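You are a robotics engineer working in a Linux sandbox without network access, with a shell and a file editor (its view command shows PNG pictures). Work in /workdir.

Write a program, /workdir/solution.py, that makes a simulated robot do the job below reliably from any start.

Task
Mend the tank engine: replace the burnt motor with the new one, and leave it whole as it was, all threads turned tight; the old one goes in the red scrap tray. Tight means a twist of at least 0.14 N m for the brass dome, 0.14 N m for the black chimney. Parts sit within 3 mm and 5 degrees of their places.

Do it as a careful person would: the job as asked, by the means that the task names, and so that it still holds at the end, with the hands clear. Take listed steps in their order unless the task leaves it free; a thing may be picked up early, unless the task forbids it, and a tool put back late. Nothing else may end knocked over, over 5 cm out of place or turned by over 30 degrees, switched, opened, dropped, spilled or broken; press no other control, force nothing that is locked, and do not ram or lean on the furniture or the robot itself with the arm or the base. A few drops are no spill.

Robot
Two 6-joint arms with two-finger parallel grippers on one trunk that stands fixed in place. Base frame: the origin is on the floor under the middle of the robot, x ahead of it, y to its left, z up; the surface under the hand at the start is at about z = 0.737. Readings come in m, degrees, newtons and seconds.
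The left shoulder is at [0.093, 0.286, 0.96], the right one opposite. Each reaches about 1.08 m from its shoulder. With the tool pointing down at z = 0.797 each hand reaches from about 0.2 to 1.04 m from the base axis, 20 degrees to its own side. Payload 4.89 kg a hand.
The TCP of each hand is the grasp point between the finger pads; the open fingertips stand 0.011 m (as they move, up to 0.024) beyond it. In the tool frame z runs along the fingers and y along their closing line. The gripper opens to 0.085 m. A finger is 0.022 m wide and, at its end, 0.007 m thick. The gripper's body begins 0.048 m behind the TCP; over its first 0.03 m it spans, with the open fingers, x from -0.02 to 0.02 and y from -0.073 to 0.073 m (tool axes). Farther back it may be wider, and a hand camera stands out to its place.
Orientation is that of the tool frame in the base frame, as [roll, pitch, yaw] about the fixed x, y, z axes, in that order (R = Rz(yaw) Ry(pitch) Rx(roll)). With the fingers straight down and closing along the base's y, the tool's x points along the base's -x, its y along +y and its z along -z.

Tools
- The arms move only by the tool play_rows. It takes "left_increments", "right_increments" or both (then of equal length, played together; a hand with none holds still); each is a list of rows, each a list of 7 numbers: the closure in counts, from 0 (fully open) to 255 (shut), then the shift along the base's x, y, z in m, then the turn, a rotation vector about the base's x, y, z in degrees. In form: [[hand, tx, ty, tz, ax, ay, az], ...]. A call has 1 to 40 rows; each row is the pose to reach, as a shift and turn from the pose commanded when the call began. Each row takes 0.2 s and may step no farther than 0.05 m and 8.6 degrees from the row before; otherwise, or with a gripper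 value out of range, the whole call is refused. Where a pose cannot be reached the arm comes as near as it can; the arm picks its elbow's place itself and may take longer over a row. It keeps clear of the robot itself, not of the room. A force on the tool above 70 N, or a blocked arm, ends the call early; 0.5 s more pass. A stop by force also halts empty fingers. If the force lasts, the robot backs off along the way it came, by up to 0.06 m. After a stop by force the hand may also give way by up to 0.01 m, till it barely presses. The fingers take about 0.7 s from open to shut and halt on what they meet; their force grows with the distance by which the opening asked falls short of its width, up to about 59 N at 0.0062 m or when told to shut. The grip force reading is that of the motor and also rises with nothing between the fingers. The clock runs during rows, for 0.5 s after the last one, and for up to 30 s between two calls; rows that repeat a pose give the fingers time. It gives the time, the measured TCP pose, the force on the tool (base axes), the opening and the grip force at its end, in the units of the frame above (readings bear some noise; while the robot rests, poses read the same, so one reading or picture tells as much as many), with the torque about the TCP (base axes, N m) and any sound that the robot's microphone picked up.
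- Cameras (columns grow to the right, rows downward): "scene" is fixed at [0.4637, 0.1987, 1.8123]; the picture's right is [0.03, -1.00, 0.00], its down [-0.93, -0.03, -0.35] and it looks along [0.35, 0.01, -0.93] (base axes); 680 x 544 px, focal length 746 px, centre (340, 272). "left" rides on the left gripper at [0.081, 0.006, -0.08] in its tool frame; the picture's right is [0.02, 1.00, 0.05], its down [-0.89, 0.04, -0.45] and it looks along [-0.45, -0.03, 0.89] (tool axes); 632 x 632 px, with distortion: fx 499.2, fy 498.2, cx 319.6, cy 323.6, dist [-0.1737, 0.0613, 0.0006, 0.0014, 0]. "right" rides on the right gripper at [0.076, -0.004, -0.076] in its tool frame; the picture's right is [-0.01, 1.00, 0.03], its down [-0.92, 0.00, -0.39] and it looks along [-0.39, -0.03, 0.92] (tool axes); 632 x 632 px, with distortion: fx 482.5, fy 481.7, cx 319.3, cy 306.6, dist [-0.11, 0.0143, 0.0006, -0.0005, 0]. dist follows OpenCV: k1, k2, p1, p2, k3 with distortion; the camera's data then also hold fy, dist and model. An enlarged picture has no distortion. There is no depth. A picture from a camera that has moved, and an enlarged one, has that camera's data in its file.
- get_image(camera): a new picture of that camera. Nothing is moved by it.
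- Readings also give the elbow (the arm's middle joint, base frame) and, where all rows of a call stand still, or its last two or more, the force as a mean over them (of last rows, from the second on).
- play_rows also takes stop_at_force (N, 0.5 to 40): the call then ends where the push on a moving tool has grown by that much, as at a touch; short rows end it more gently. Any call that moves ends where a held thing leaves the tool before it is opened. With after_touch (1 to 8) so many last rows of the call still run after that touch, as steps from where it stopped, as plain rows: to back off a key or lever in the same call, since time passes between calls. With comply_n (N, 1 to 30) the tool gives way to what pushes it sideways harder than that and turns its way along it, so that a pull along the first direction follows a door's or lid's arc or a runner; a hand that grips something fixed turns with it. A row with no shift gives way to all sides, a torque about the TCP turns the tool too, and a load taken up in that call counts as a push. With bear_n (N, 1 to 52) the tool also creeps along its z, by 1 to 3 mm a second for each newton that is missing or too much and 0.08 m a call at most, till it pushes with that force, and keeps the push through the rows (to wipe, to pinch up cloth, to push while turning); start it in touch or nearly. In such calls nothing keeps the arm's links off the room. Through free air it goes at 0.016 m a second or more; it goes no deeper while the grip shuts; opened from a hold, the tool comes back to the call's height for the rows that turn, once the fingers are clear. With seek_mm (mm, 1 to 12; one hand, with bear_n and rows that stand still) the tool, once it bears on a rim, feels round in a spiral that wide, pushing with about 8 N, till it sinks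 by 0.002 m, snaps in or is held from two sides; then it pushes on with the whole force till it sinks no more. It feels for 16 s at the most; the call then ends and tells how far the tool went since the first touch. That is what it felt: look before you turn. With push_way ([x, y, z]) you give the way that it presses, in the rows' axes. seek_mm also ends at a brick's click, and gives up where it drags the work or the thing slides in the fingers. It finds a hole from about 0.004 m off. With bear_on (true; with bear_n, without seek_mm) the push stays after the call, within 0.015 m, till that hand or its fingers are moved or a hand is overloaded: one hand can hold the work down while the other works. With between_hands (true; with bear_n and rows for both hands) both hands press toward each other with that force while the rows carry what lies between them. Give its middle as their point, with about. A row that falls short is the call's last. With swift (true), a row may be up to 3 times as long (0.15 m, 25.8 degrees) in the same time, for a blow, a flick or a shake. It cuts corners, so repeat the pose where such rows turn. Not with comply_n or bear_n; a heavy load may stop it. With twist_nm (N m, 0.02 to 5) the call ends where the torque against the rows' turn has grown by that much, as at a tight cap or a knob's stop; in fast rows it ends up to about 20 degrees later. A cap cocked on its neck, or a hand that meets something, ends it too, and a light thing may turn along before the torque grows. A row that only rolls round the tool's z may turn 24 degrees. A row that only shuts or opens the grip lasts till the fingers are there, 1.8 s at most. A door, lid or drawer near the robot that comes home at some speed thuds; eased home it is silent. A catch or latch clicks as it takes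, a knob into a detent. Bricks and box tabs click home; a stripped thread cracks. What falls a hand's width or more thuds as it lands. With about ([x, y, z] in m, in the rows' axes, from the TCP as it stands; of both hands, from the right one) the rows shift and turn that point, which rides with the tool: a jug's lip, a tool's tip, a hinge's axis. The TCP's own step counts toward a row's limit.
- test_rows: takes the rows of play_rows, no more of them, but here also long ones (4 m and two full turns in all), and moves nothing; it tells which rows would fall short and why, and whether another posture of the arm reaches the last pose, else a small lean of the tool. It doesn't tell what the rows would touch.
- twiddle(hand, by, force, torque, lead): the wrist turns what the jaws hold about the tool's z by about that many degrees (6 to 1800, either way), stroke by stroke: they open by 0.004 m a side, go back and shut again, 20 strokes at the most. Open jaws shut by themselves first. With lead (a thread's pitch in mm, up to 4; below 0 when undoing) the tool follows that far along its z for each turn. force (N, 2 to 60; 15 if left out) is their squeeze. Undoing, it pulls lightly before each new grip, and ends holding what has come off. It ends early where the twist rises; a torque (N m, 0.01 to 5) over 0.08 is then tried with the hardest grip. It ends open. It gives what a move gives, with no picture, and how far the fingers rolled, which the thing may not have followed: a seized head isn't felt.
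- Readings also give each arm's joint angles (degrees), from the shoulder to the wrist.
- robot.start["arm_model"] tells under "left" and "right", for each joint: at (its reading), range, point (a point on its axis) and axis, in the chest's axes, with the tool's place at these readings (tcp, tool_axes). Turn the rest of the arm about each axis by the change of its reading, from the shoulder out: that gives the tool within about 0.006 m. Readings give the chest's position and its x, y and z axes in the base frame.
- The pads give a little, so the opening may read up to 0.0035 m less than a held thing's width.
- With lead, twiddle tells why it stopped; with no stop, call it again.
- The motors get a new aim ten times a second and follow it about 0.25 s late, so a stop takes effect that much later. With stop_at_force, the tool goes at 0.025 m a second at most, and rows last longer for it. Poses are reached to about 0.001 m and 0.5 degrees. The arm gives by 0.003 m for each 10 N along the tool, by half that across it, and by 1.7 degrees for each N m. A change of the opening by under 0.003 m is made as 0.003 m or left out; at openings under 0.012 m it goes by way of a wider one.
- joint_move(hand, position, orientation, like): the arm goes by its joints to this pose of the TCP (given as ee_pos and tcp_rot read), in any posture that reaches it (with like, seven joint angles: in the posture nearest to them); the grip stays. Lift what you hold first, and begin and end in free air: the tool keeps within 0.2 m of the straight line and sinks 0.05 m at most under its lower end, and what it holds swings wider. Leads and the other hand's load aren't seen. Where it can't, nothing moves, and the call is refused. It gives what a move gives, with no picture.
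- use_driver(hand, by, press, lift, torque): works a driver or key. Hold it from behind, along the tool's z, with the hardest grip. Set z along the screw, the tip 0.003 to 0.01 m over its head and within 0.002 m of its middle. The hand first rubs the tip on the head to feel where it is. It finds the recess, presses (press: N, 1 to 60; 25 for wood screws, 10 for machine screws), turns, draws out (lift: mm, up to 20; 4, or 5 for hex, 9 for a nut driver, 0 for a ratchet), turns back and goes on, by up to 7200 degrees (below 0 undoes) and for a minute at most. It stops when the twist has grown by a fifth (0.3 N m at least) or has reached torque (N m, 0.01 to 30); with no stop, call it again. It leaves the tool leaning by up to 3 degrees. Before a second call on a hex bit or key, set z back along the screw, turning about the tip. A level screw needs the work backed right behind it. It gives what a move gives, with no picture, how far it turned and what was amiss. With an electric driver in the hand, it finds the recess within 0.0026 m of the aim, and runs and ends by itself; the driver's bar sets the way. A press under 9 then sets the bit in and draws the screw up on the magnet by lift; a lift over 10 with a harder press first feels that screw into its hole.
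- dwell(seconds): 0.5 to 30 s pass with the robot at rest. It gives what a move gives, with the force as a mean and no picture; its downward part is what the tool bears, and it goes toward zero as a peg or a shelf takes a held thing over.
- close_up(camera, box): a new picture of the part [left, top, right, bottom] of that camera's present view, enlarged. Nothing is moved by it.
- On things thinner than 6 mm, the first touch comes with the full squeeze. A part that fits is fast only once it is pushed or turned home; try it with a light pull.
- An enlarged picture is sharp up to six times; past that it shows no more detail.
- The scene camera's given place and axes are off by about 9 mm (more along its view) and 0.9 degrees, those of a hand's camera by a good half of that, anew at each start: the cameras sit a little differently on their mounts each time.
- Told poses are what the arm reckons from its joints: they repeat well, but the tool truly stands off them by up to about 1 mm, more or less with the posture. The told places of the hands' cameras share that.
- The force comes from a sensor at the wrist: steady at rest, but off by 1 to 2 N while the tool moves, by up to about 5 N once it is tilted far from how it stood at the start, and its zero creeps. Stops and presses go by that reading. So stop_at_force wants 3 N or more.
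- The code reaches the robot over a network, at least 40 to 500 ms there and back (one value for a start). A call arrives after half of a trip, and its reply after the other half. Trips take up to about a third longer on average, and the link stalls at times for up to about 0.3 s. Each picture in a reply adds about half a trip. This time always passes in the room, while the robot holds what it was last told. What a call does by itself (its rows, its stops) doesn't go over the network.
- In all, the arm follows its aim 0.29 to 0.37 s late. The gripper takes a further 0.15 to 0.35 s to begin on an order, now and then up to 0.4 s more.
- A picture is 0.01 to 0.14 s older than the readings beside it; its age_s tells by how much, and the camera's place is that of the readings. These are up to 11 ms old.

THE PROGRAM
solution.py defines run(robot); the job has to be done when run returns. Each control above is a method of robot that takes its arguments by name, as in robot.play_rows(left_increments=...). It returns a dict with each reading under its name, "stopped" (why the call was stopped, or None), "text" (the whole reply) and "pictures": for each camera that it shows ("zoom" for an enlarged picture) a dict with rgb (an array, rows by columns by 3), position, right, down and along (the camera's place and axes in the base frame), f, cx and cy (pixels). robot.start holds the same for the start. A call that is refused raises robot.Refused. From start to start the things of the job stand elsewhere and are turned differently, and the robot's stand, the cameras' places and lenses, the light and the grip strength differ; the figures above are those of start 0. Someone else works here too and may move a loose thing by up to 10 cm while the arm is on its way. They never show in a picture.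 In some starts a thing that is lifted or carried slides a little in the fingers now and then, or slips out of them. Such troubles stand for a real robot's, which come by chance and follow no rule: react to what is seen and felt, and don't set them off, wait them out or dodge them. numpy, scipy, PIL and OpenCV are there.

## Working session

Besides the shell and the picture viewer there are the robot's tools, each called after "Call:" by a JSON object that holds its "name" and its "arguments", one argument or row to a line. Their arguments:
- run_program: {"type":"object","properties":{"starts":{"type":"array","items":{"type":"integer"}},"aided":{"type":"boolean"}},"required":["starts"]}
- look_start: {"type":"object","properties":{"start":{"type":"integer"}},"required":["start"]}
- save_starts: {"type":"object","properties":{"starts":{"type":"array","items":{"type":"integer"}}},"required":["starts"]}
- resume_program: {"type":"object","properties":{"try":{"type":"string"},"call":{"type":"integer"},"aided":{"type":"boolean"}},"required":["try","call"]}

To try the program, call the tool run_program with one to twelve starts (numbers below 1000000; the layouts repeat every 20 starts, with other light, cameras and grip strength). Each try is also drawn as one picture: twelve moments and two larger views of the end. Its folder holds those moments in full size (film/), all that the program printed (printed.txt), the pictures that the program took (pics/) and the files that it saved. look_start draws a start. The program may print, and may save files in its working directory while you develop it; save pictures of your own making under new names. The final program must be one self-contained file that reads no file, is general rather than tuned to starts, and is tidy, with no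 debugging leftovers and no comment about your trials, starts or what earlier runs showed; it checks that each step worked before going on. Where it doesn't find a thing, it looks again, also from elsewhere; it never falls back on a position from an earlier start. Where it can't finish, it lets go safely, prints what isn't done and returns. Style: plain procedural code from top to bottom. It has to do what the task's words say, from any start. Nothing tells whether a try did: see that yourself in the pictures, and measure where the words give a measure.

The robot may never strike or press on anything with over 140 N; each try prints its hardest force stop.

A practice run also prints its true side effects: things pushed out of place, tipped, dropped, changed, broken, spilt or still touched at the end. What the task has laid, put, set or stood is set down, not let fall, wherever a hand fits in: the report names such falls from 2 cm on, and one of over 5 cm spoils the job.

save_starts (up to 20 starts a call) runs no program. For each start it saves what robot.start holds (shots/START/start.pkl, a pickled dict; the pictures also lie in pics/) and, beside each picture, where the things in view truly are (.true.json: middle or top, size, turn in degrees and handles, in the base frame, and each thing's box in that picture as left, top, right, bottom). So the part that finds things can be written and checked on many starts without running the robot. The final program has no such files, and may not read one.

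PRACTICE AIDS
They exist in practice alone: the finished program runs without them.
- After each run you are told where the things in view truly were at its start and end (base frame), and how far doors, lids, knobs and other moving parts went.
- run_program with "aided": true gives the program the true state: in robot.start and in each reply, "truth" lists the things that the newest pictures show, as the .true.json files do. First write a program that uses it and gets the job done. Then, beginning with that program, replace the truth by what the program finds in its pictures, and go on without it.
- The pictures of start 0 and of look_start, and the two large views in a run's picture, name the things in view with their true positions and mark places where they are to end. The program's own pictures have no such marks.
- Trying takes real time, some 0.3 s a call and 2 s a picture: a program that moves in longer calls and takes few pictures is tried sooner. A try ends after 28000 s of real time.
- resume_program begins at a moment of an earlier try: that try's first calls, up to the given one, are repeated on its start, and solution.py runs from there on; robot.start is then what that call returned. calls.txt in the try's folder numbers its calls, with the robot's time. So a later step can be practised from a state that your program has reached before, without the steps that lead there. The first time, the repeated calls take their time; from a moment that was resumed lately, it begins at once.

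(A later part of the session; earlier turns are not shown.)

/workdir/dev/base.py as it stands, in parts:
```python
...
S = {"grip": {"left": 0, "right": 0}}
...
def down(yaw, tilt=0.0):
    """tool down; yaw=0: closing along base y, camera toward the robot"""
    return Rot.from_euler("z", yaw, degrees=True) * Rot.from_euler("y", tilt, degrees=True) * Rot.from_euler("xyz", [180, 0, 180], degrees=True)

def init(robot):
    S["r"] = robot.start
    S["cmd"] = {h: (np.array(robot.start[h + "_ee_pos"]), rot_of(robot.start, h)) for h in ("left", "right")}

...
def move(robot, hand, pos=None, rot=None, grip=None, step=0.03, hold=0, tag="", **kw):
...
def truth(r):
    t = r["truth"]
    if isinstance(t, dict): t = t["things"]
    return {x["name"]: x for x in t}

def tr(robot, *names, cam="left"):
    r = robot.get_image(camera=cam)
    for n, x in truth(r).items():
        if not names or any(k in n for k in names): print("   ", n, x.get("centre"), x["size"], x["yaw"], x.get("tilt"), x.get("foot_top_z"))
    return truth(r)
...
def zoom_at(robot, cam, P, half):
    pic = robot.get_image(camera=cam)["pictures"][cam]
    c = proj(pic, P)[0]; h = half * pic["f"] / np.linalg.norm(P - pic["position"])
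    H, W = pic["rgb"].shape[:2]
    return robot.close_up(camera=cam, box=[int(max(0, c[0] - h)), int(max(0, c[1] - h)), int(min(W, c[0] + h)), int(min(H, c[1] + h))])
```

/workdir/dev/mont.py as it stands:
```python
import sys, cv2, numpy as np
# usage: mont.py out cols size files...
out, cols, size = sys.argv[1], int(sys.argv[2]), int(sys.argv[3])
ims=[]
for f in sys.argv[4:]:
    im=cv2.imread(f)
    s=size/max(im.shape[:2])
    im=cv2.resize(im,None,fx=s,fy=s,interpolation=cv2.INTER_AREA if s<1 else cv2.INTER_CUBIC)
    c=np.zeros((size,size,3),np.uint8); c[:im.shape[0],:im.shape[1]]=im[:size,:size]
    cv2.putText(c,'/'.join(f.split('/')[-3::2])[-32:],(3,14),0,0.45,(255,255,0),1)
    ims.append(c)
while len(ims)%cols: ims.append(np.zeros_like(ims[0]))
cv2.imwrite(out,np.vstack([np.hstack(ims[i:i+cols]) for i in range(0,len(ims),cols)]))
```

```bash
cd /workdir; R=$(ls -d runs/* | tail -1); grep -v -E "^(right_|chest)" $R/printed.txt | head -48 | cut -c1-420 | sed 's/ M \[[^]]*\]//'; python3 dev/mont.py tmp/a.png 4 480 $(ls $R/pics/*zoom.png)
```

```text
 t 449.7 pos [0.8181, 0.1656, 0.8824] rot [180.0, -0.1, -75.0] F [0.2, 0.6, -0.4] w 0.0453 gf 0.1 stop None
 t 452.5 pos [0.818, 0.1657, 0.8326] rot [179.9, -0.1, -75.0] F [-0.1, 0.1, -0.5] w 0.0453 gf 0.0 stop None
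 t 455.4 pos [0.8179, 0.1657, 0.8327] rot [179.9, -0.1, -75.0] F [-0.4, 0.2, -0.6] w 0.0255 gf 57.5 stop None
    new motor [0.78, -0.102, 0.761] [0.051, 0.026, 0.021] 21.0 0 [0.751, 0.772]
    burnt motor [0.817, 0.171, 0.812] [0.051, 0.026, 0.021] -75.0 0 [0.801, 0.822]
 t 458.4 pos [0.8192, 0.1663, 0.9123] rot [179.9, -0.1, -75.0] F [-0.4, 0.2, -2.3] w 0.0255 gf 57.4 stop None
    new motor [0.78, -0.102, 0.761] [0.051, 0.026, 0.021] 21.0 0 [0.751, 0.772]
    burnt motor [0.818, 0.171, 0.891] [0.051, 0.026, 0.021] -75.0 0 [0.881, 0.902]
 t 461.7 pos [0.8072, 0.5039, 0.9146] rot [-180.0, 0.2, -75.0] F [0.2, -0.4, -1.8] w 0.0255 gf 57.5 stop None
 t 463.3 pos [0.8086, 0.5033, 0.7953] rot [-180.0, 0.3, -75.0] F [-0.3, 0.2, -1.1] w 0.0255 gf 58.1 stop None
 t 465.3 pos [0.8088, 0.5042, 0.7883] rot [179.9, -0.2, -75.1] F [0.3, 0.0, -0.4] w 0.0255 gf 57.3 stop stopped in row 7 (left hand): the force on the tool changed by as much as was asked; the commanded pose now lies on the row's line, as far along as the tool got
 t 466.7 pos [0.8088, 0.5042, 0.7883] rot [179.9, -0.2, -75.0] F [0.0, 0.1, -0.6] w 0.0417 gf 0.1 stop None
 t 468.5 pos [0.8078, 0.5041, 0.9146] rot [180.0, -0.2, -75.0] F [0.5, -0.2, -0.4] w 0.0516 gf 0.0 stop None
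    new motor [0.78, -0.102, 0.761] [0.051, 0.026, 0.021] 21.0 0 [0.751, 0.772]
    burnt motor [0.808, 0.51, 0.765] [0.051, 0.026, 0.021] -75.0 0 [0.755, 0.776]
 t 471.8 pos [0.818, 0.1652, 0.9118] rot [-179.9, 0.4, -75.0] F [-0.1, 1.0, -0.9] w 0.0852 gf 0.0 stop None
 t 473.1 pos [0.8078, 0.2045, 0.8925] rot [-180.0, -0.3, -75.1] F [0.3, -0.4, -0.4] w 0.0852 gf 0.2 stop None
 t 476.9 pos [0.8189, 0.1658, 0.912] rot [-179.8, 0.0, -165.3] F [-0.4, 0.2, -1.2] w 0.0852 gf 0.0 stop None
 t 478.7 pos [0.7707, 0.1529, 0.8869] rot [-179.9, 30.3, -164.5] F [0.4, 2.0, -1.2] w 0.0852 gf 0.1 stop None
 t 483.2 pos [0.7994, -0.1376, 0.8309] rot [180.0, 30.1, -69.2] F [-1.6, 1.1, 0.9] w 0.0852 gf 0.0 stop None
 t 486.9 pos [0.7477, -0.1142, 0.8319] rot [-180.0, 29.8, -158.8] F [0.3, 0.7, 1.9] w 0.0852 gf 0.0 stop None
 t 490.7 pos [0.4995, -0.3499, 0.9993] rot [180.0, 0.2, 179.9] F [-0.7, 0.5, 0.2] w 0.0852 gf 0.0 stop None
 t 494.2 pos [0.8182, 0.1659, 0.9223] rot [180.0, 0.0, -75.2] F [-0.5, -0.1, -0.5] w 0.0852 gf 0.1 stop None
{'stopped': None, 'text': 'left hand would fall short: row 12, 13, 14, 15, 16, 17, 18, 19, 20 (row 12: joint 6 at its end (1 is at the shoulder); short by 0.016 m and 6.0 degrees; another posture of the arm reaches the last pose)', 'left hand would fall short': 'row 12, 13, 14, 15, 16, 17, 18, 19, 20 (row 12: joint 6 at its end (1 is at the shoulder); short by 0.016 m and 6.0 degrees; another posture of the arm reach
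{'stopped': None, 'text': 'left hand would fall short: row 8, 9, 10, 11, 12, 13, 14, 15, 16, 17, 18, 19, 20 (row 8: joint 6 at its end (1 is at the shoulder); short by 0.006 m and 2.0 degrees; no clear posture reaches the last pose from here; it does with the tool turned by [-15.0, -26.0, 0.0] degrees about the base axes)', 'left hand would fall short': 'row 8, 9, 10, 11, 12, 13, 14, 15, 16, 17, 18, 19, 20 (row 8: jo
 t 496.8 pos [0.8004, 0.0232, 0.8996] rot [179.8, -0.1, -23.7] F [0.1, 0.8, -0.9] w 0.0852 gf 0.2 stop None
clock: 496.8
left_ee_pos: [0.8004, 0.0232, 0.8996]
left_tcp_rot: [179.8, -0.1, -23.7]
left_force: [0.1, 0.8, -0.9]
left_moment: [-0.13, 0.04, 0.01]
left_gripper_width: 0.0852
left_grip_force: 0.2
left_joint angles: [18.9, 53.8, 0.0, 46.4, 100.2, 89.8, 175.2]
left_elbow: [0.382, 0.3021, 1.2109]
left hand out of reach, approached as far as the arm can: row 8 (row 8: joint 6 at its end (1 is at the shoulder); short by 0.009 m and 3.0 degrees)
left joints allow a turn about the tool's z of: [350.0, 0.0]
 t 498.8 pos [0.8004, 0.0233, 0.8997] rot [179.7, -0.1, -23.8] F [0.3, 0.7, -0.8] w 0.0525 gf 0.1 stop None
 t 499.8 pos [0.8002, 0.0222, 0.8975] rot [179.7, -0.1, -23.8] F [-0.6, -0.2, -0.5] w 0.0525 gf 0.1 stop None
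 t 502.2 pos [0.8002, 0.0222, 0.8975] rot [179.7, -0.1, -23.8] F [-0.2, 0.0, -0.6] w 0.0183 gf 0.1 stop None
    new motor [0.78, -0.102, 0.761] [0.051, 0.026, 0.021] 21.0 0 [0.751, 0.772]
 t 503.3 pos [0.8002, 0.0222, 0.8975] rot [179.7, -0.1, -23.8] F [-0.3, 0.4, -0.5] w 0.0183 gf 0.1 stop None
 t 505.7 pos [0.8187, 0.1656, 0.9127] rot [179.8, 0.1, -74.9] F [0.0, -0.6, -0.8] w 0.0183 gf 0.1 stop None
 t 507.9 pos [0.8184, 0.1656, 0.8466] rot [179.8, 0.2, -74.8] F [-0.2, 0.1, -0.1] w 0.0183 gf 0.0 stop None
    new motor [0.78, -0.102, 0.761] [0.051, 0.026, 0.021] 21.0 0 [0.751, 0.772]
 t 510.8 pos [0.8186, 0.1655, 0.8272] rot [-179.8, -0.5, -74.8] F [-0.2, 0.2, -0.7] w 0.0183 gf 0.0 stop None
    new motor [0.78, -0.102, 0.761] [0.051, 0.026, 0.021] 21.0 0 [0.751, 0.772]
 t 512.0 pos [0.8185, 0.1657, 0.8283] rot [-179.8, -0.5, -74.8] F [-0.2, 0.0, -0.7] w 0.0183 gf 0.1 stop None
```

View /workdir/tmp/a.png

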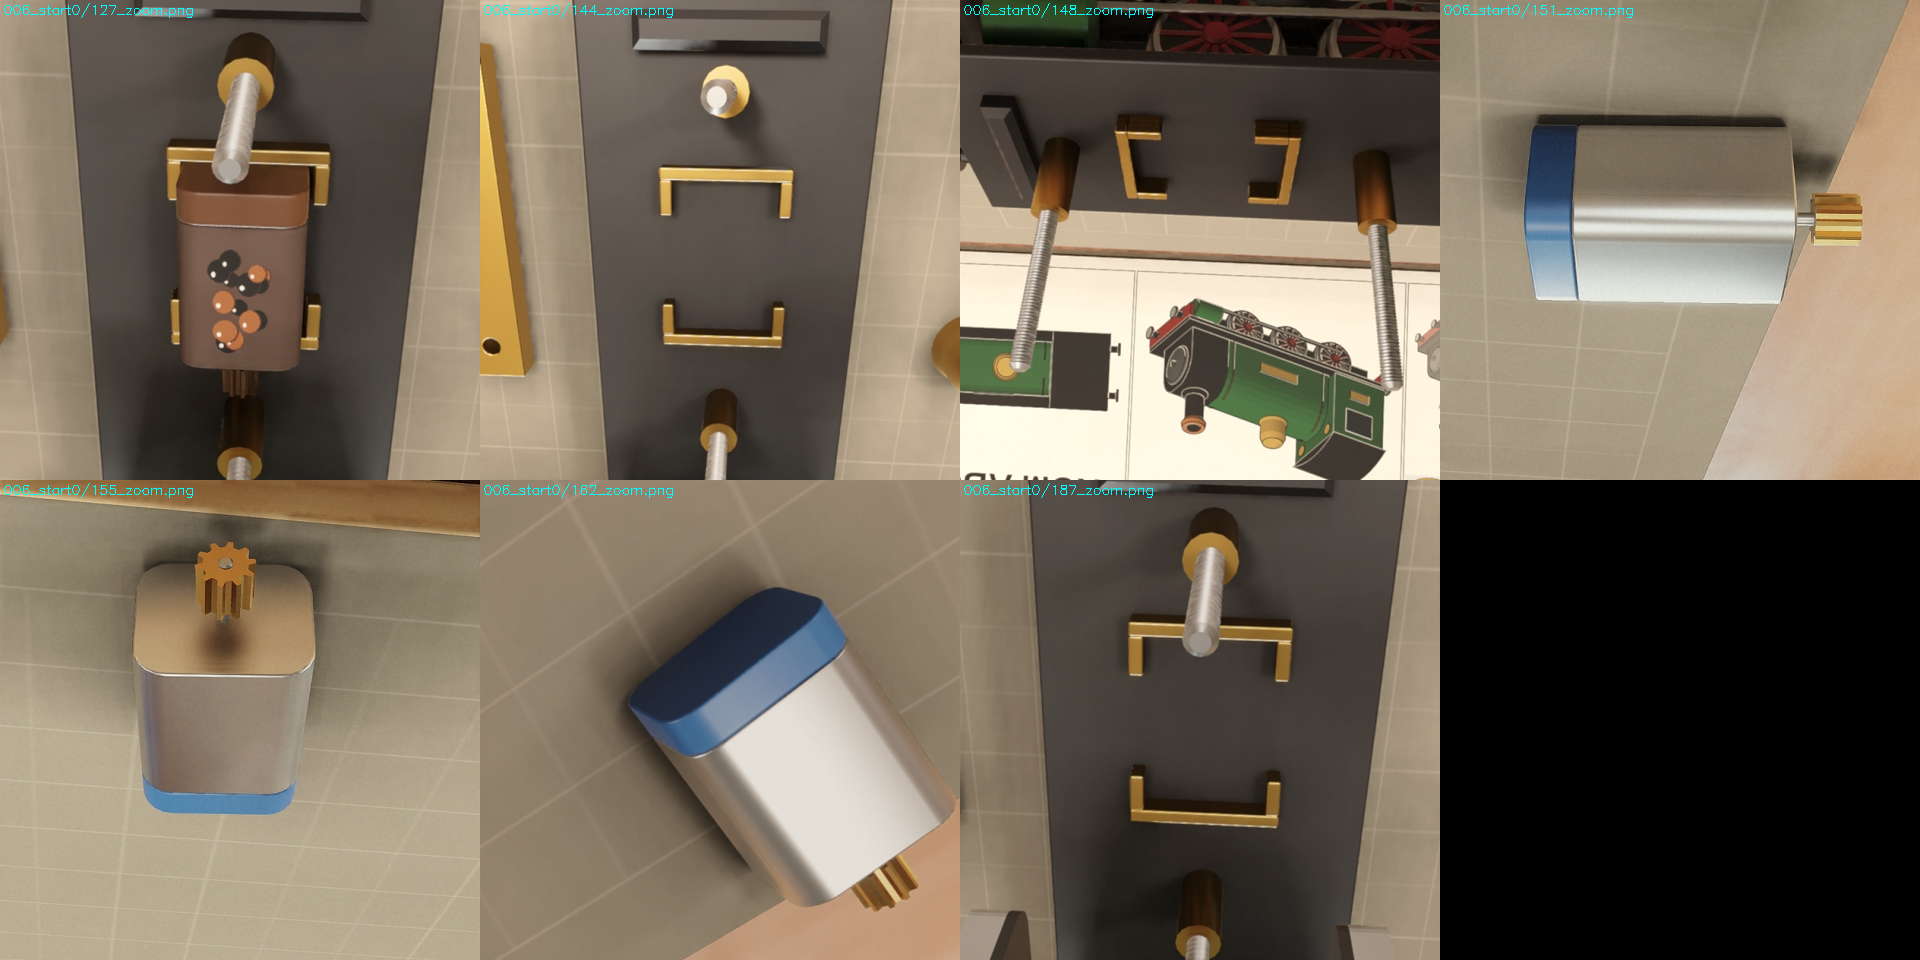

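```bash
cd /workdir; cat > dev/e5.py <<'EOF'
H = "left"
def rel(robot, d=(0, 0, 0), turn=0.0, grip=None, n=1, hold=0, tag="", **kw):
    if grip is not None: S["grip"][H] = grip
    rows = [[S["grip"][H], *[float(x) * k / n for x in d], 0, 0, turn * k / n] for k in range(1, n + 1)]
    r = robot.play_rows(**{H + "_increments": rows + [rows[-1]] * hold}, **kw); S["r"] = r
    print(tag, r["clock"], np.round((np.array(r[H + "_ee_pos"]) - S["c"]) * 1000, 1), r[H + "_tcp_rot"], "F", r[H + "_force"], "Mz", r[H + "_moment"][2], "w", r[H + "_gripper_width"], r[H + "_grip_force"], (r["stopped"] or "")[:60], [l for l in r["text"].split("\n") if not l.startswith(("left", "right", "chest", "clock", "stopped"))] or "")
    return r
def run(robot):
    init(robot)
    T = truth(robot.start)
    name = "brass dome"
    c = np.array(T[name]["centre"]); c[2] = T[name]["foot_top_z"][0] + 0.028; S["c"] = c
    move(robot, H, c + [0, 0, 0.06], down(-150), grip=130)
    move(robot, H, c, down(-150), step=0.015)
    move(robot, H, c, down(-150))
    for k in range(5):
        rel(robot, grip=195, hold=1, tag="grip")
        for j in range(2):
            rel(robot, (0, 0, 0.0003), 150, n=8, tag="undo")
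        tr(robot, name)
        if k < 4:
            rel(robot, grip=150, tag="open")
            rel(robot, turn=-300, n=13, tag="back")
    rel(robot, (0, 0, 0.02), n=10, stop_at_force=3, tag="lift")
    rel(robot, turn=-150, n=13, tag="back")
    tr(robot, name)
    zoom_at(robot, H, c + [0, 0, -0.005], 0.03)
    rel(robot, turn=150, n=13, tag="back")
    p = np.array(S["r"][H + "_ee_pos"])
    for off in (0.001, 0.002, 0.003, -0.001, -0.002, 0):
        move(robot, H, p + [off, 0, -0.008])
        rel(robot, (0, 0, -0.016), n=16, stop_at_force=3, tag="down %g" % off)
        if off: rel(robot, p - [0, 0, 0.008] - np.array(S["r"][H + "_ee_pos"]), n=2)
    tr(robot, name)
    for k in range(6):
        for j in range(2):
            r = rel(robot, (0, 0, -0.0003), -150, n=10, tag="do", twist_nm=0.1)
            if r["stopped"]: break
        tr(robot, name)
        if r["stopped"]: break
        rel(robot, grip=150, tag="open")
        rel(robot, turn=300, n=13, tag="back")
        rel(robot, grip=195, hold=1, tag="grip")
    for k in range(8):
        r = rel(robot, turn=-2, hold=2, tag="tight")
        if abs(r[H + "_moment"][2]) > 0.4: break
    tr(robot)
    rel(robot, grip=150, tag="open")
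    rel(robot, (0, 0, 0.05), n=3)
EOF
cat dev/base.py dev/e5.py > solution.py
```

```text
(no output)
```

Call:
{"name": "run_program", "arguments": {
  "starts": [0],
  "aided": true
}}

```text
start 0: the program ran to its end; ended at 148 s after 82 calls; force stops 0; side effects: none; picture: runs/007_start0/film.png
truly, at the start (base frame, m): new motor middle [0.78, -0.102, 0.761], turned 21.0 degrees; saddle tank boiler middle [0.815, 0.176, 0.828], turned -75.0 degrees; brass dome middle [0.806, 0.209, 0.867], turned 55.0 degrees; black chimney middle [0.828, 0.126, 0.872], turned -75.0 degrees; engine scrap top [0.808, 0.504, 0.755], turned -125.0 degrees
truly, at the end (base frame, m): new motor middle [0.78, -0.102, 0.761], turned 21.0 degrees; brass clamp bar middle [0.816, 0.168, 0.828], turned -76.0 degrees; saddle tank boiler middle [0.814, 0.176, 0.828], turned -76.0 degrees; brass dome middle [0.806, 0.209, 0.866], turned -167.0 degrees; black chimney middle [0.827, 0.126, 0.872], turned -76.0 degrees; tank engine chassis middle [0.808, 0.201, 0.816], turned -76.0 degrees; engine project board middle [0.827, 0.206, 0.767], turned -75.0 degrees; engine leaflet middle [1.098, 0.248, 0.87], turned -75.0 degrees; red scrap tray middle [0.808, 0.504, 0.763], turned -125.0 degrees
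806, 0.208, 0.867] [0.027, 0.027, 0.024] -127.0 0 [0.855, 0.879]
open 119.8 [-0.2 -0.4  1.2] [179.9, 0.1, 30.2] F [0.1, -1.5, 0.2] Mz 0.01 w 0.0348 0.1  
back 123.2 [-0.3 -0.3  1.1] [179.7, -0.1, -29.6] F [-0.3, -0.2, 0.1] Mz 0.0 w 0.0348 0.2  
grip 124.8 [-0.3 -0.4  1.2] [179.7, -0.1, -29.5] F [0.0, -0.3, 0.2] Mz 0.01 w 0.0237 28.1  
do 128.0 [-0.3 -0.5  0.9] [179.6, -0.2, -179.7] F [-0.5, 0.2, -0.2] Mz 0.01 w 0.0237 28.2  
do 130.8 [-0.6 -0.2  0.4] [179.7, -0.1, 30.3] F [-0.5, -1.1, 0.1] Mz 0.01 w 0.0237 28.6  
    brass dome [0.806, 0.208, 0.867] [0.027, 0.027, 0.024] -67.0 0 [0.855, 0.879]
open 132.3 [-0.6 -0.3  0.5] [179.7, -0.2, 30.3] F [-0.3, -0.9, 0.1] Mz 0.0 w 0.0348 0.0  
back 135.7 [-0.1 -0.2  0.8] [179.5, 0.0, -29.7] F [0.2, -0.3, 0.1] Mz 0.02 w 0.0348 0.0  
grip 137.3 [-0.2 -0.3  0.9] [179.5, 0.0, -29.6] F [-0.1, -0.3, 0.2] Mz 0.02 w 0.0237 28.4  
do 139.4 [-0.4 -0.2  0.7] [179.4, -0.1, -122.6] F [0.1, -0.4, 0.7] Mz -0.24 w 0.0237 28.3 stopped in row 8 (left hand): the torque grew by the amount  
    brass dome [0.806, 0.209, 0.866] [0.027, 0.027, 0.024] -160.0 0 [0.855, 0.878]
tight 141.0 [-0.5 -0.2  0.7] [179.5, -0.1, -121.8] F [-0.7, -0.5, 0.0] Mz 0.16 w 0.0237 28.6  
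tight 142.4 [-0.5 -0.2  0.7] [179.5, -0.1, -123.8] F [-0.8, -0.5, -0.5] Mz 0.25 w 0.0237 28.0  
tight 143.8 [-0.5 -0.2  0.7] [179.5, -0.1, -125.7] F [-0.6, -0.4, 0.2] Mz 0.33 w 0.0237 28.5  
tight 145.2 [-0.5 -0.2  0.7] [179.5, 0.0, -127.7] F [-0.1, -1.1, 0.1] Mz 0.43 w 0.0237 27.8  
    new motor [0.78, -0.102, 0.761] [0.051, 0.026, 0.021] 21.0 0 [0.751, 0.772]
    brass clamp bar [0.816, 0.168, 0.828] [0.109, 0.022, 0.012] -76.0 0 [0.822, 0.834]
    saddle tank boiler [0.814, 0.176, 0.828] [0.153, 0.051, 0.053] -76.0 0 [0.801, 0.855]
    brass dome [0.806, 0.209, 0.866] [0.027, 0.027, 0.024] -167.0 0 [0.855, 0.878]
    black chimney [0.827, 0.126, 0.872] [0.025, 0.025, 0.036] -76.0 0 [0.855, 0.89]
    engine scrap None [0.123, 0.093] -125.0 None None
    tank engine chassis [0.808, 0.201, 0.816] [0.233, 0.073, 0.117] -76.0 0 [0.758, 0.875]
    engine project board [0.827, 0.206, 0.767] [0.792, 0.297, 0.06] -75.0 0 [0.737, 0.797]
    engine leaflet [1.098, 0.248, 0.87] [0.42, 0.193, 0.265] -75.0 0 [0.737, 1.002]
    red scrap tray [0.808, 0.504, 0.763] [0.129, 0.099, 0.024] -125.0 0 [0.751, 0.775]
open 146.7 [-0.5 -0.2  0.8] [179.5, 0.0, -128.3] F [-0.6, -0.3, 0.0] Mz 0.0 w 0.0348 0.0  
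 148.1 [ 0.1 -0.2 51.3] [179.5, 0.0, -128.3] F [-0.7, -0.8, -0.2] Mz -0.01 w 0.0348 0.2
```

```bash
cd /workdir; R=$(ls -d runs/* | tail -1); grep -v "^ t " $R/printed.txt | head -68 | cut -c1-170
```

```text
grip 9.5 [ 0.  -0.1  0.5] [179.7, 0.2, 30.5] F [-0.5, -0.5, -0.1] Mz 0.01 w 0.0237 27.7  
undo 12.3 [-0.1 -0.3  0.8] [179.6, 0.1, -179.8] F [-0.4, -0.1, 1.6] Mz 0.0 w 0.0237 27.8  
undo 14.7 [ 0.1 -0.1  0.9] [179.7, 0.1, -29.8] F [-0.6, -0.5, 2.7] Mz -0.01 w 0.0237 28.1  
    brass dome [0.806, 0.208, 0.867] [0.027, 0.027, 0.024] -6.0 0 [0.856, 0.879]
open 16.2 [-0.1 -0.1  0.5] [179.7, 0.1, -29.7] F [-0.7, -0.6, 0.4] Mz 0.01 w 0.0348 0.0  
back 19.6 [ 0.  -0.4  0.4] [179.9, 0.1, 30.3] F [-0.4, -0.7, 0.3] Mz 0.0 w 0.0348 0.1  
grip 21.2 [-0.2 -0.4  0.5] [179.9, 0.1, 30.3] F [-0.6, -0.8, 0.4] Mz 0.0 w 0.0237 27.8  
undo 23.6 [ 0.1 -0.4  0.9] [179.8, 0.1, -179.9] F [0.1, 0.0, 0.4] Mz -0.01 w 0.0237 28.6  
undo 26.0 [-0.3  0.1  1.1] [179.8, 0.0, -29.9] F [-0.7, -0.9, 0.4] Mz -0.03 w 0.0237 28.2  
    brass dome [0.806, 0.208, 0.868] [0.027, 0.027, 0.024] -66.0 0 [0.856, 0.88]
open 27.4 [-0.3  0.1  1.1] [179.8, 0.0, -29.9] F [-0.8, -0.3, 0.1] Mz 0.0 w 0.0348 0.0  
back 30.8 [-0.3 -0.1  1.3] [179.6, 0.1, 30.3] F [-0.1, -0.3, 0.2] Mz 0.0 w 0.0348 0.1  
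grip 32.4 [-0.2  0.   1.5] [179.7, 0.1, 30.3] F [-0.1, -0.5, 0.4] Mz 0.0 w 0.0237 27.6  
undo 34.8 [ 0.1 -0.4  1.6] [179.5, 0.1, -179.8] F [-0.1, 0.0, 0.3] Mz 0.0 w 0.0237 28.5  
undo 37.1 [ 0.1 -0.3  1.8] [179.6, 0.2, -29.9] F [-0.3, -0.4, 0.5] Mz -0.02 w 0.0237 28.1  
    brass dome [0.806, 0.208, 0.869] [0.027, 0.027, 0.024] -126.0 0 [0.857, 0.881]
open 38.7 [ 0.1 -0.3  1.8] [179.6, 0.2, -29.8] F [-0.3, -0.3, 0.2] Mz -0.02 w 0.0348 0.1  
back 42.1 [ 0.1 -0.5  1.5] [179.6, -0.2, 30.1] F [-0.4, -0.8, 0.2] Mz 0.0 w 0.0348 0.0  
grip 44.4 [ 0.2 -0.6  1.5] [179.6, -0.2, 30.2] F [-0.1, -0.5, 0.5] Mz 0.0 w 0.0237 28.7  
undo 46.8 [-0.3 -0.5  1.6] [179.5, 0.1, -179.9] F [0.0, -0.7, -0.2] Mz 0.01 w 0.0237 28.5  
undo 49.2 [-0.2 -0.4  1.8] [179.8, -0.1, -29.9] F [-0.4, -1.1, 0.7] Mz -0.01 w 0.0237 28.5  
    brass dome [0.806, 0.208, 0.869] [0.027, 0.027, 0.024] 173.0 0 [0.857, 0.881]
open 50.7 [-0.2 -0.5  1.9] [179.8, -0.1, -29.8] F [-0.9, -0.8, 0.1] Mz -0.01 w 0.0348 0.0  
back 54.1 [-0.2 -0.6  2.1] [179.7, 0.1, 30.3] F [-0.3, -0.9, 0.4] Mz -0.01 w 0.0348 0.1  
grip 56.4 [-0.2 -0.8  2.5] [179.7, 0.0, 30.2] F [-0.3, -0.8, 0.7] Mz -0.01 w 0.0237 28.2  
undo 58.8 [-0.3 -0.8  2.5] [179.5, 0.0, -179.8] F [-0.8, -0.5, 0.0] Mz -0.01 w 0.0237 28.0  
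undo 61.2 [-0.1 -0.7  2.5] [179.6, 0.1, -29.8] F [0.2, -0.3, 0.6] Mz 0.0 w 0.0237 28.5  
    brass dome [0.806, 0.208, 0.869] [0.027, 0.027, 0.024] 114.0 0 [0.857, 0.881]
lift 64.2 [ 0.  -0.7 22.6] [179.6, 0.1, -29.8] F [-0.1, -0.2, -1.4] Mz 0.0 w 0.0237 28.7  
back 67.7 [ 0.  -0.8 22.5] [179.5, 0.0, -179.6] F [-1.0, -0.5, -0.7] Mz 0.0 w 0.0237 28.1  
    brass dome [0.806, 0.208, 0.889] [0.027, 0.027, 0.024] -36.0 0 [0.877, 0.9]
back 71.7 [ 0.2 -0.3 22.5] [179.5, 0.1, -30.0] F [-0.3, -0.6, -0.7] Mz 0.0 w 0.0237 27.8  
down 0.001 76.1 [-0.1 -0.4  2.2] [179.6, 0.1, -29.6] F [-2.4, -0.6, 0.6] Mz 0.01 w 0.0237 28.5 stopped in row 14 (left hand): the force on the tool changed 
 77.3 [ 1.1 -0.5 14.9] [179.5, 0.1, -29.6] F [-0.6, -0.2, -0.7] Mz 0.01 w 0.0237 28.4  
down 0.002 80.7 [ 2.2 -0.3  9. ] [179.5, 0.1, -29.6] F [-0.3, -0.5, 0.8] Mz 0.0 w 0.0237 28.6 stopped in row 9 (left hand): the force on the tool changed  
 81.9 [ 0.2 -0.4 14.3] [179.5, 0.1, -29.6] F [-0.5, -1.0, -0.5] Mz -0.03 w 0.0237 28.2  
down 0.003 85.3 [ 3.6 -0.2  9. ] [179.5, 0.1, -29.6] F [-0.5, -0.8, 1.1] Mz 0.01 w 0.0237 28.1 stopped in row 9 (left hand): the force on the tool changed  
 86.5 [-0.1 -0.4 13.9] [179.5, 0.1, -29.6] F [-0.2, -0.8, -0.5] Mz 0.0 w 0.0237 28.4  
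down -0.001 90.1 [-0.7 -0.3  7.8] [179.5, 0.1, -29.6] F [0.5, -0.4, -0.7] Mz 0.01 w 0.0237 28.1 stopped in row 10 (left hand): the force on the tool changed 
 91.2 [-0.5 -0.2 15.4] [179.5, 0.1, -29.6] F [-0.5, -0.2, -0.8] Mz -0.01 w 0.0237 28.1  
down -0.002 94.5 [-1.3 -0.4  9.1] [179.5, 0.1, -29.6] F [-0.1, -0.7, 0.8] Mz 0.03 w 0.0237 28.6 stopped in row 8 (left hand): the force on the tool changed  
 95.8 [ 0.3 -0.4 14.3] [179.5, 0.1, -29.6] F [-0.6, 0.1, -1.0] Mz -0.01 w 0.0237 28.3  
down 0 100.1 [-0.2 -0.2  2.6] [179.6, 0.1, -29.6] F [-1.0, -1.1, 0.8] Mz 0.0 w 0.0237 28.2 stopped in row 14 (left hand): the force on the tool changed 
    brass dome [0.806, 0.208, 0.869] [0.027, 0.027, 0.024] 114.0 0 [0.857, 0.881]
do 103.2 [-0.2 -0.5  2.3] [179.6, 0.0, -179.6] F [-0.4, -0.3, 0.2] Mz 0.03 w 0.0237 28.3  
do 106.0 [-0.2 -0.1  1.8] [179.7, 0.1, 30.2] F [-3.5, -0.5, 0.6] Mz 0.02 w 0.0237 28.4  
    brass dome [0.806, 0.208, 0.868] [0.027, 0.027, 0.024] 174.0 0 [0.856, 0.88]
open 107.5 [-0.2 -0.1  1.8] [179.7, 0.1, 30.1] F [-0.5, -0.3, 0.6] Mz 0.01 w 0.0348 0.1  
back 110.9 [-0.4 -0.2  1.6] [179.8, 0.1, -29.7] F [-0.1, -0.7, 0.1] Mz 0.02 w 0.0348 0.1  
grip 112.5 [-0.3 -0.2  1.7] [179.9, 0.1, -29.6] F [0.7, -0.8, -0.4] Mz 0.02 w 0.0237 28.1  
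do 115.3 [-0.3 -0.3  1.4] [179.8, 0.0, -179.7] F [-0.2, -0.8, 0.5] Mz 0.03 w 0.0237 28.1  
do 118.3 [-0.2 -0.4  1.2] [179.9, 0.0, 30.2] F [-2.9, -0.9, 0.3] Mz 0.03 w 0.0237 28.1  
    brass dome [0.806, 0.208, 0.867] [0.027, 0.027, 0.024] -127.0 0 [0.855, 0.879]
open 119.8 [-0.2 -0.4  1.2] [179.9, 0.1, 30.2] F [0.1, -1.5, 0.2] Mz 0.01 w 0.0348 0.1  
back 123.2 [-0.3 -0.3  1.1] [179.7, -0.1, -29.6] F [-0.3, -0.2, 0.1] Mz 0.0 w 0.0348 0.2  
grip 124.8 [-0.3 -0.4  1.2] [179.7, -0.1, -29.5] F [0.0, -0.3, 0.2] Mz 0.01 w 0.0237 28.1  
do 128.0 [-0.3 -0.5  0.9] [179.6, -0.2, -179.7] F [-0.5, 0.2, -0.2] Mz 0.01 w 0.0237 28.2  
do 130.8 [-0.6 -0.2  0.4] [179.7, -0.1, 30.3] F [-0.5, -1.1, 0.1] Mz 0.01 w 0.0237 28.6  
    brass dome [0.806, 0.208, 0.867] [0.027, 0.027, 0.024] -67.0 0 [0.855, 0.879]
open 132.3 [-0.6 -0.3  0.5] [179.7, -0.2, 30.3] F [-0.3, -0.9, 0.1] Mz 0.0 w 0.0348 0.0  
back 135.7 [-0.1 -0.2  0.8] [179.5, 0.0, -29.7] F [0.2, -0.3, 0.1] Mz 0.02 w 0.0348 0.0  
grip 137.3 [-0.2 -0.3  0.9] [179.5, 0.0, -29.6] F [-0.1, -0.3, 0.2] Mz 0.02 w 0.0237 28.4  
do 139.4 [-0.4 -0.2  0.7] [179.4, -0.1, -122.6] F [0.1, -0.4, 0.7] Mz -0.24 w 0.0237 28.3 stopped in row 8 (left hand): the torque grew by the amount  
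    brass dome [0.806, 0.209, 0.866] [0.027, 0.027, 0.024] -160.0 0 [0.855, 0.878]
tight 141.0 [-0.5 -0.2  0.7] [179.5, -0.1, -121.8] F [-0.7, -0.5, 0.0] Mz 0.16 w 0.0237 28.6  
tight 142.4 [-0.5 -0.2  0.7] [179.5, -0.1, -123.8] F [-0.8, -0.5, -0.5] Mz 0.25 w 0.0237 28.0  
tight 143.8 [-0.5 -0.2  0.7] [179.5, -0.1, -125.7] F [-0.6, -0.4, 0.2] Mz 0.33 w 0.0237 28.5  
tight 145.2 [-0.5 -0.2  0.7] [179.5, 0.0, -127.7] F [-0.1, -1.1, 0.1] Mz 0.43 w 0.0237 27.8  
```

Call:
{"name": "save_starts", "arguments": {
  "starts": [20,21,22,23,24,25,26,27,28,29,30,31,32,33,34,35,36,37,38,39]
}}

```text
shots/20: start.pkl, pics/000_scene.true.json, pics/000_right.true.json, pics/000_left.true.json
shots/21: start.pkl, pics/000_scene.true.json, pics/000_right.true.json, pics/000_left.true.json
shots/22: start.pkl, pics/000_scene.true.json, pics/000_right.true.json, pics/000_left.true.json
shots/23: start.pkl, pics/000_scene.true.json, pics/000_right.true.json, pics/000_left.true.json
shots/24: start.pkl, pics/000_scene.true.json, pics/000_right.true.json, pics/000_left.true.json
shots/25: start.pkl, pics/000_scene.true.json, pics/000_right.true.json, pics/000_left.true.json
shots/26: start.pkl, pics/000_scene.true.json, pics/000_right.true.json, pics/000_left.true.json
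shots/27: start.pkl, pics/000_scene.true.json, pics/000_right.true.json, pics/000_left.true.json
shots/28: start.pkl, pics/000_scene.true.json, pics/000_right.true.json, pics/000_left.true.json
shots/29: start.pkl, pics/000_scene.true.json, pics/000_right.true.json, pics/000_left.true.json
shots/30: start.pkl, pics/000_scene.true.json, pics/000_right.true.json, pics/000_left.true.json
shots/31: start.pkl, pics/000_scene.true.json, pics/000_right.true.json, pics/000_left.true.json
shots/32: start.pkl, pics/000_scene.true.json, pics/000_right.true.json, pics/000_left.true.json
shots/33: start.pkl, pics/000_scene.true.json, pics/000_right.true.json, pics/000_left.true.json
shots/34: start.pkl, pics/000_scene.true.json, pics/000_right.true.json, pics/000_left.true.json
shots/35: start.pkl, pics/000_scene.true.json, pics/000_right.true.json, pics/000_left.true.json
shots/36: start.pkl, pics/000_scene.true.json, pics/000_right.true.json, pics/000_left.true.json
shots/37: start.pkl, pics/000_scene.true.json, pics/000_right.true.json, pics/000_left.true.json
shots/38: start.pkl, pics/000_scene.true.json, pics/000_right.true.json, pics/000_left.true.json
shots/39: start.pkl, pics/000_scene.true.json, pics/000_right.true.json, pics/000_left.true.json
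```

```bash
cd /workdir; python3 -c "
import json,pickle,numpy as np
for s0 in range(20):
  for s in (s0,s0+20):
    t={x['name']:x for x in json.load(open(f'shots/{s}/pics/000_scene.true.json'))['things']}
    d=pickle.load(open(f'shots/{s}/start.pkl','rb'))
    o=(np.array(t['brass dome']['centre'])+t['black chimney']['centre'])/2; o[2]=t['saddle tank boiler']['foot_top_z'][0]
    y=t['saddle tank boiler']['yaw']; a=np.radians(y); R=np.array([[np.cos(a),np.sin(a),0],[-np.sin(a),np.cos(a),0],[0,0,1]])
    m=t['new motor']
    print(s,o.round(3),y,t['saddle tank boiler']['size'][0],'mot',(R@(m['centre']-o)*1000).round().astype(int),m['yaw'],m['tilt'],'tray',(R@(t['engine scrap']['top']-o)*1000).round().astype(int),d['pictures']['scene']['position'].round(1))
"
```

```text
0 [0.817 0.167 0.801] -75.0 0.153 mot [ 251 -105  -40] 21.0 0 tray [-327   78  -46] [0.5 0.2 1.8]
20 [0.817 0.167 0.801] -75.0 0.153 mot [ 251 -105  -40] 21.0 0 tray [-327   78  -46] [0.5 0.1 1.8]
1 [ 0.698 -0.137  0.795] -93.0 0.148 mot [234 -81 -39] -135.0 0 tray [-303   75  -45] [ 0.4 -0.   1.8]
21 [ 0.698 -0.137  0.795] -93.0 0.148 mot [234 -81 -39] -135.0 0 tray [-303   75  -45] [0.3 0.  2.1]
2 [ 0.831 -0.165  0.798] -101.0 0.148 mot [194 -87 -39] -97.0 0 tray [-306   63  -45] [0.4 0.1 2.1]
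22 [ 0.831 -0.165  0.798] -101.0 0.148 mot [194 -87 -39] -97.0 0 tray [-306   63  -45] [0.5 0.  1.8]
3 [ 0.766 -0.162  0.807] -98.0 0.144 mot [201 -26 -37] 79.0 0 tray [-283   76  -43] [ 0.5 -0.   1.8]
23 [ 0.766 -0.162  0.807] -98.0 0.144 mot [201 -26 -37] 79.0 0 tray [-283   76  -43] [ 0.4 -0.1  1.7]
4 [ 0.754 -0.02   0.797] -91.0 0.15 mot [192 -22 -39] 121.0 0 tray [-311   80  -46] [0.1 1.  1.4]
24 [ 0.754 -0.02   0.797] -91.0 0.15 mot [192 -22 -39] 121.0 0 tray [-311   80  -46] [ 0.5 -0.   1.8]
5 [ 0.772 -0.261  0.809] -105.0 0.152 mot [192   1 -39] 51.0 0 tray [-297   64  -46] [ 0.5 -0.2  1.8]
25 [ 0.772 -0.261  0.809] -105.0 0.152 mot [192   1 -39] 51.0 0 tray [-297   64  -46] [ 0.4 -0.1  2.1]
6 [0.758 0.018 0.809] -77.0 0.151 mot [237 -76 -39] -12.0 0 tray [-303   74  -45] [0.3 0.3 1.7]
26 [0.758 0.019 0.809] -77.0 0.151 mot [237 -76 -39] -12.0 0 tray [-302   74  -45] [ 0.4 -0.1  1.8]
7 [0.746 0.102 0.807] -81.0 0.154 mot [217 -70 -40] 150.0 0 tray [-294  105  -46] [0.4 0.3 1.8]
27 [0.746 0.102 0.807] -81.0 0.154 mot [217 -70 -40] 150.0 0 tray [-294  105  -46] [0.4 0.2 1.8]
8 [0.722 0.135 0.793] -82.0 0.148 mot [192 -90 -39] -112.0 0 tray [-302   81  -45] [0.4 0.1 1.8]
28 [0.722 0.135 0.793] -82.0 0.148 mot [192 -90 -39] -112.0 0 tray [-302   81  -45] [0.4 0.1 1.8]
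9 [0.74  0.162 0.801] -81.0 0.148 mot [276 -51 -38] 4.0 0 tray [-274   79  -44] [0.4 0.8 1.4]
29 [0.74  0.162 0.801] -81.0 0.148 mot [276 -51 -38] 4.0 0 tray [-274   79  -44] [0.4 0.2 1.8]
10 [0.761 0.182 0.795] -76.0 0.147 mot [261 -52 -38] 135.0 0 tray [-296   64  -44] [ 0.3 -0.   2.1]
30 [0.761 0.182 0.795] -76.0 0.147 mot [261 -52 -38] 135.0 0 tray [-296   64  -44] [0.5 0.1 1.8]
11 [ 0.704 -0.188  0.807] -98.0 0.146 mot [ 219 -135  -43] -147.0 22 tray [-276   61  -44] [ 0.4 -0.   1.8]
31 [ 0.704 -0.188  0.807] -98.0 0.146 mot [ 220 -135  -44] -147.0 21 tray [-276   61  -44] [ 0.3 -0.   1.8]
12 [ 0.806 -0.12   0.798] -91.0 0.143 mot [ 221 -113  -37] -133.0 0 tray [-278   59  -43] [ 0.6 -0.   1.8]
32 [ 0.806 -0.12   0.798] -91.0 0.143 mot [ 221 -113  -37] -133.0 0 tray [-278   59  -43] [ 0.4 -0.2  1.7]
13 [ 0.817 -0.159  0.804] -93.0 0.148 mot [204 -44 -39] 18.0 0 tray [-278   67  -45] [ 0.6 -0.   1.8]
33 [ 0.817 -0.159  0.804] -93.0 0.148 mot [204 -44 -39] 18.0 0 tray [-278   67  -45] [ 0.6 -0.1  1.8]
14 [ 0.792 -0.136  0.794] -101.0 0.147 mot [185 -98 -38] -82.0 0 tray [-313   78  -44] [0.5 0.  1.8]
34 [ 0.792 -0.136  0.794] -101.0 0.147 mot [185 -98 -38] -82.0 0 tray [-313   78  -44] [ 0.5 -0.2  1.8]
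15 [0.73  0.164 0.801] -75.0 0.144 mot [214 -22 -34] 31.0 0 tray [-276   87  -40] [0.5 0.1 1.8]
35 [0.73  0.164 0.8  ] -75.0 0.144 mot [214 -22 -33] 31.0 0 tray [-276   87  -39] [ 0.6 -0.   1.8]
16 [0.796 0.144 0.801] -81.0 0.148 mot [ 165 -150  -53] 84.0 0 tray [-309   75  -45] [0.5 0.1 1.8]
36 [0.796 0.144 0.801] -81.0 0.148 mot [ 165 -150  -53] 84.0 0 tray [-309   75  -45] [0.4 0.2 1.8]
17 [ 0.766 -0.304  0.81 ] -101.0 0.153 mot [167 -20 -40] -160.0 0 tray [-310   83  -47] [ 0.5 -0.1  1.8]
37 [ 0.766 -0.304  0.81 ] -101.0 0.153 mot [167 -20 -40] -160.0 0 tray [-310   83  -47] [ 0.5 -0.2  1.8]
18 [ 0.698 -0.029  0.804] -81.0 0.144 mot [205 -66 -38] -7.0 0 tray [-282   75  -44] [ 0.3 -0.   1.8]
38 [ 0.698 -0.029  0.804] -81.0 0.144 mot [205 -66 -38] -7.0 0 tray [-281   74  -44] [ 0.3 -0.   1.8]
19 [0.852 0.016 0.803] -88.0 0.144 mot [ 195 -153  -51] -3.0 0 tray [-300   58  -44] [0.5 0.1 1.8]
39 [0.852 0.016 0.803] -88.0 0.144 mot [ 194 -151  -51] -6.0 0 tray [-300   58  -44] [0.5 0.2 1.8]
```

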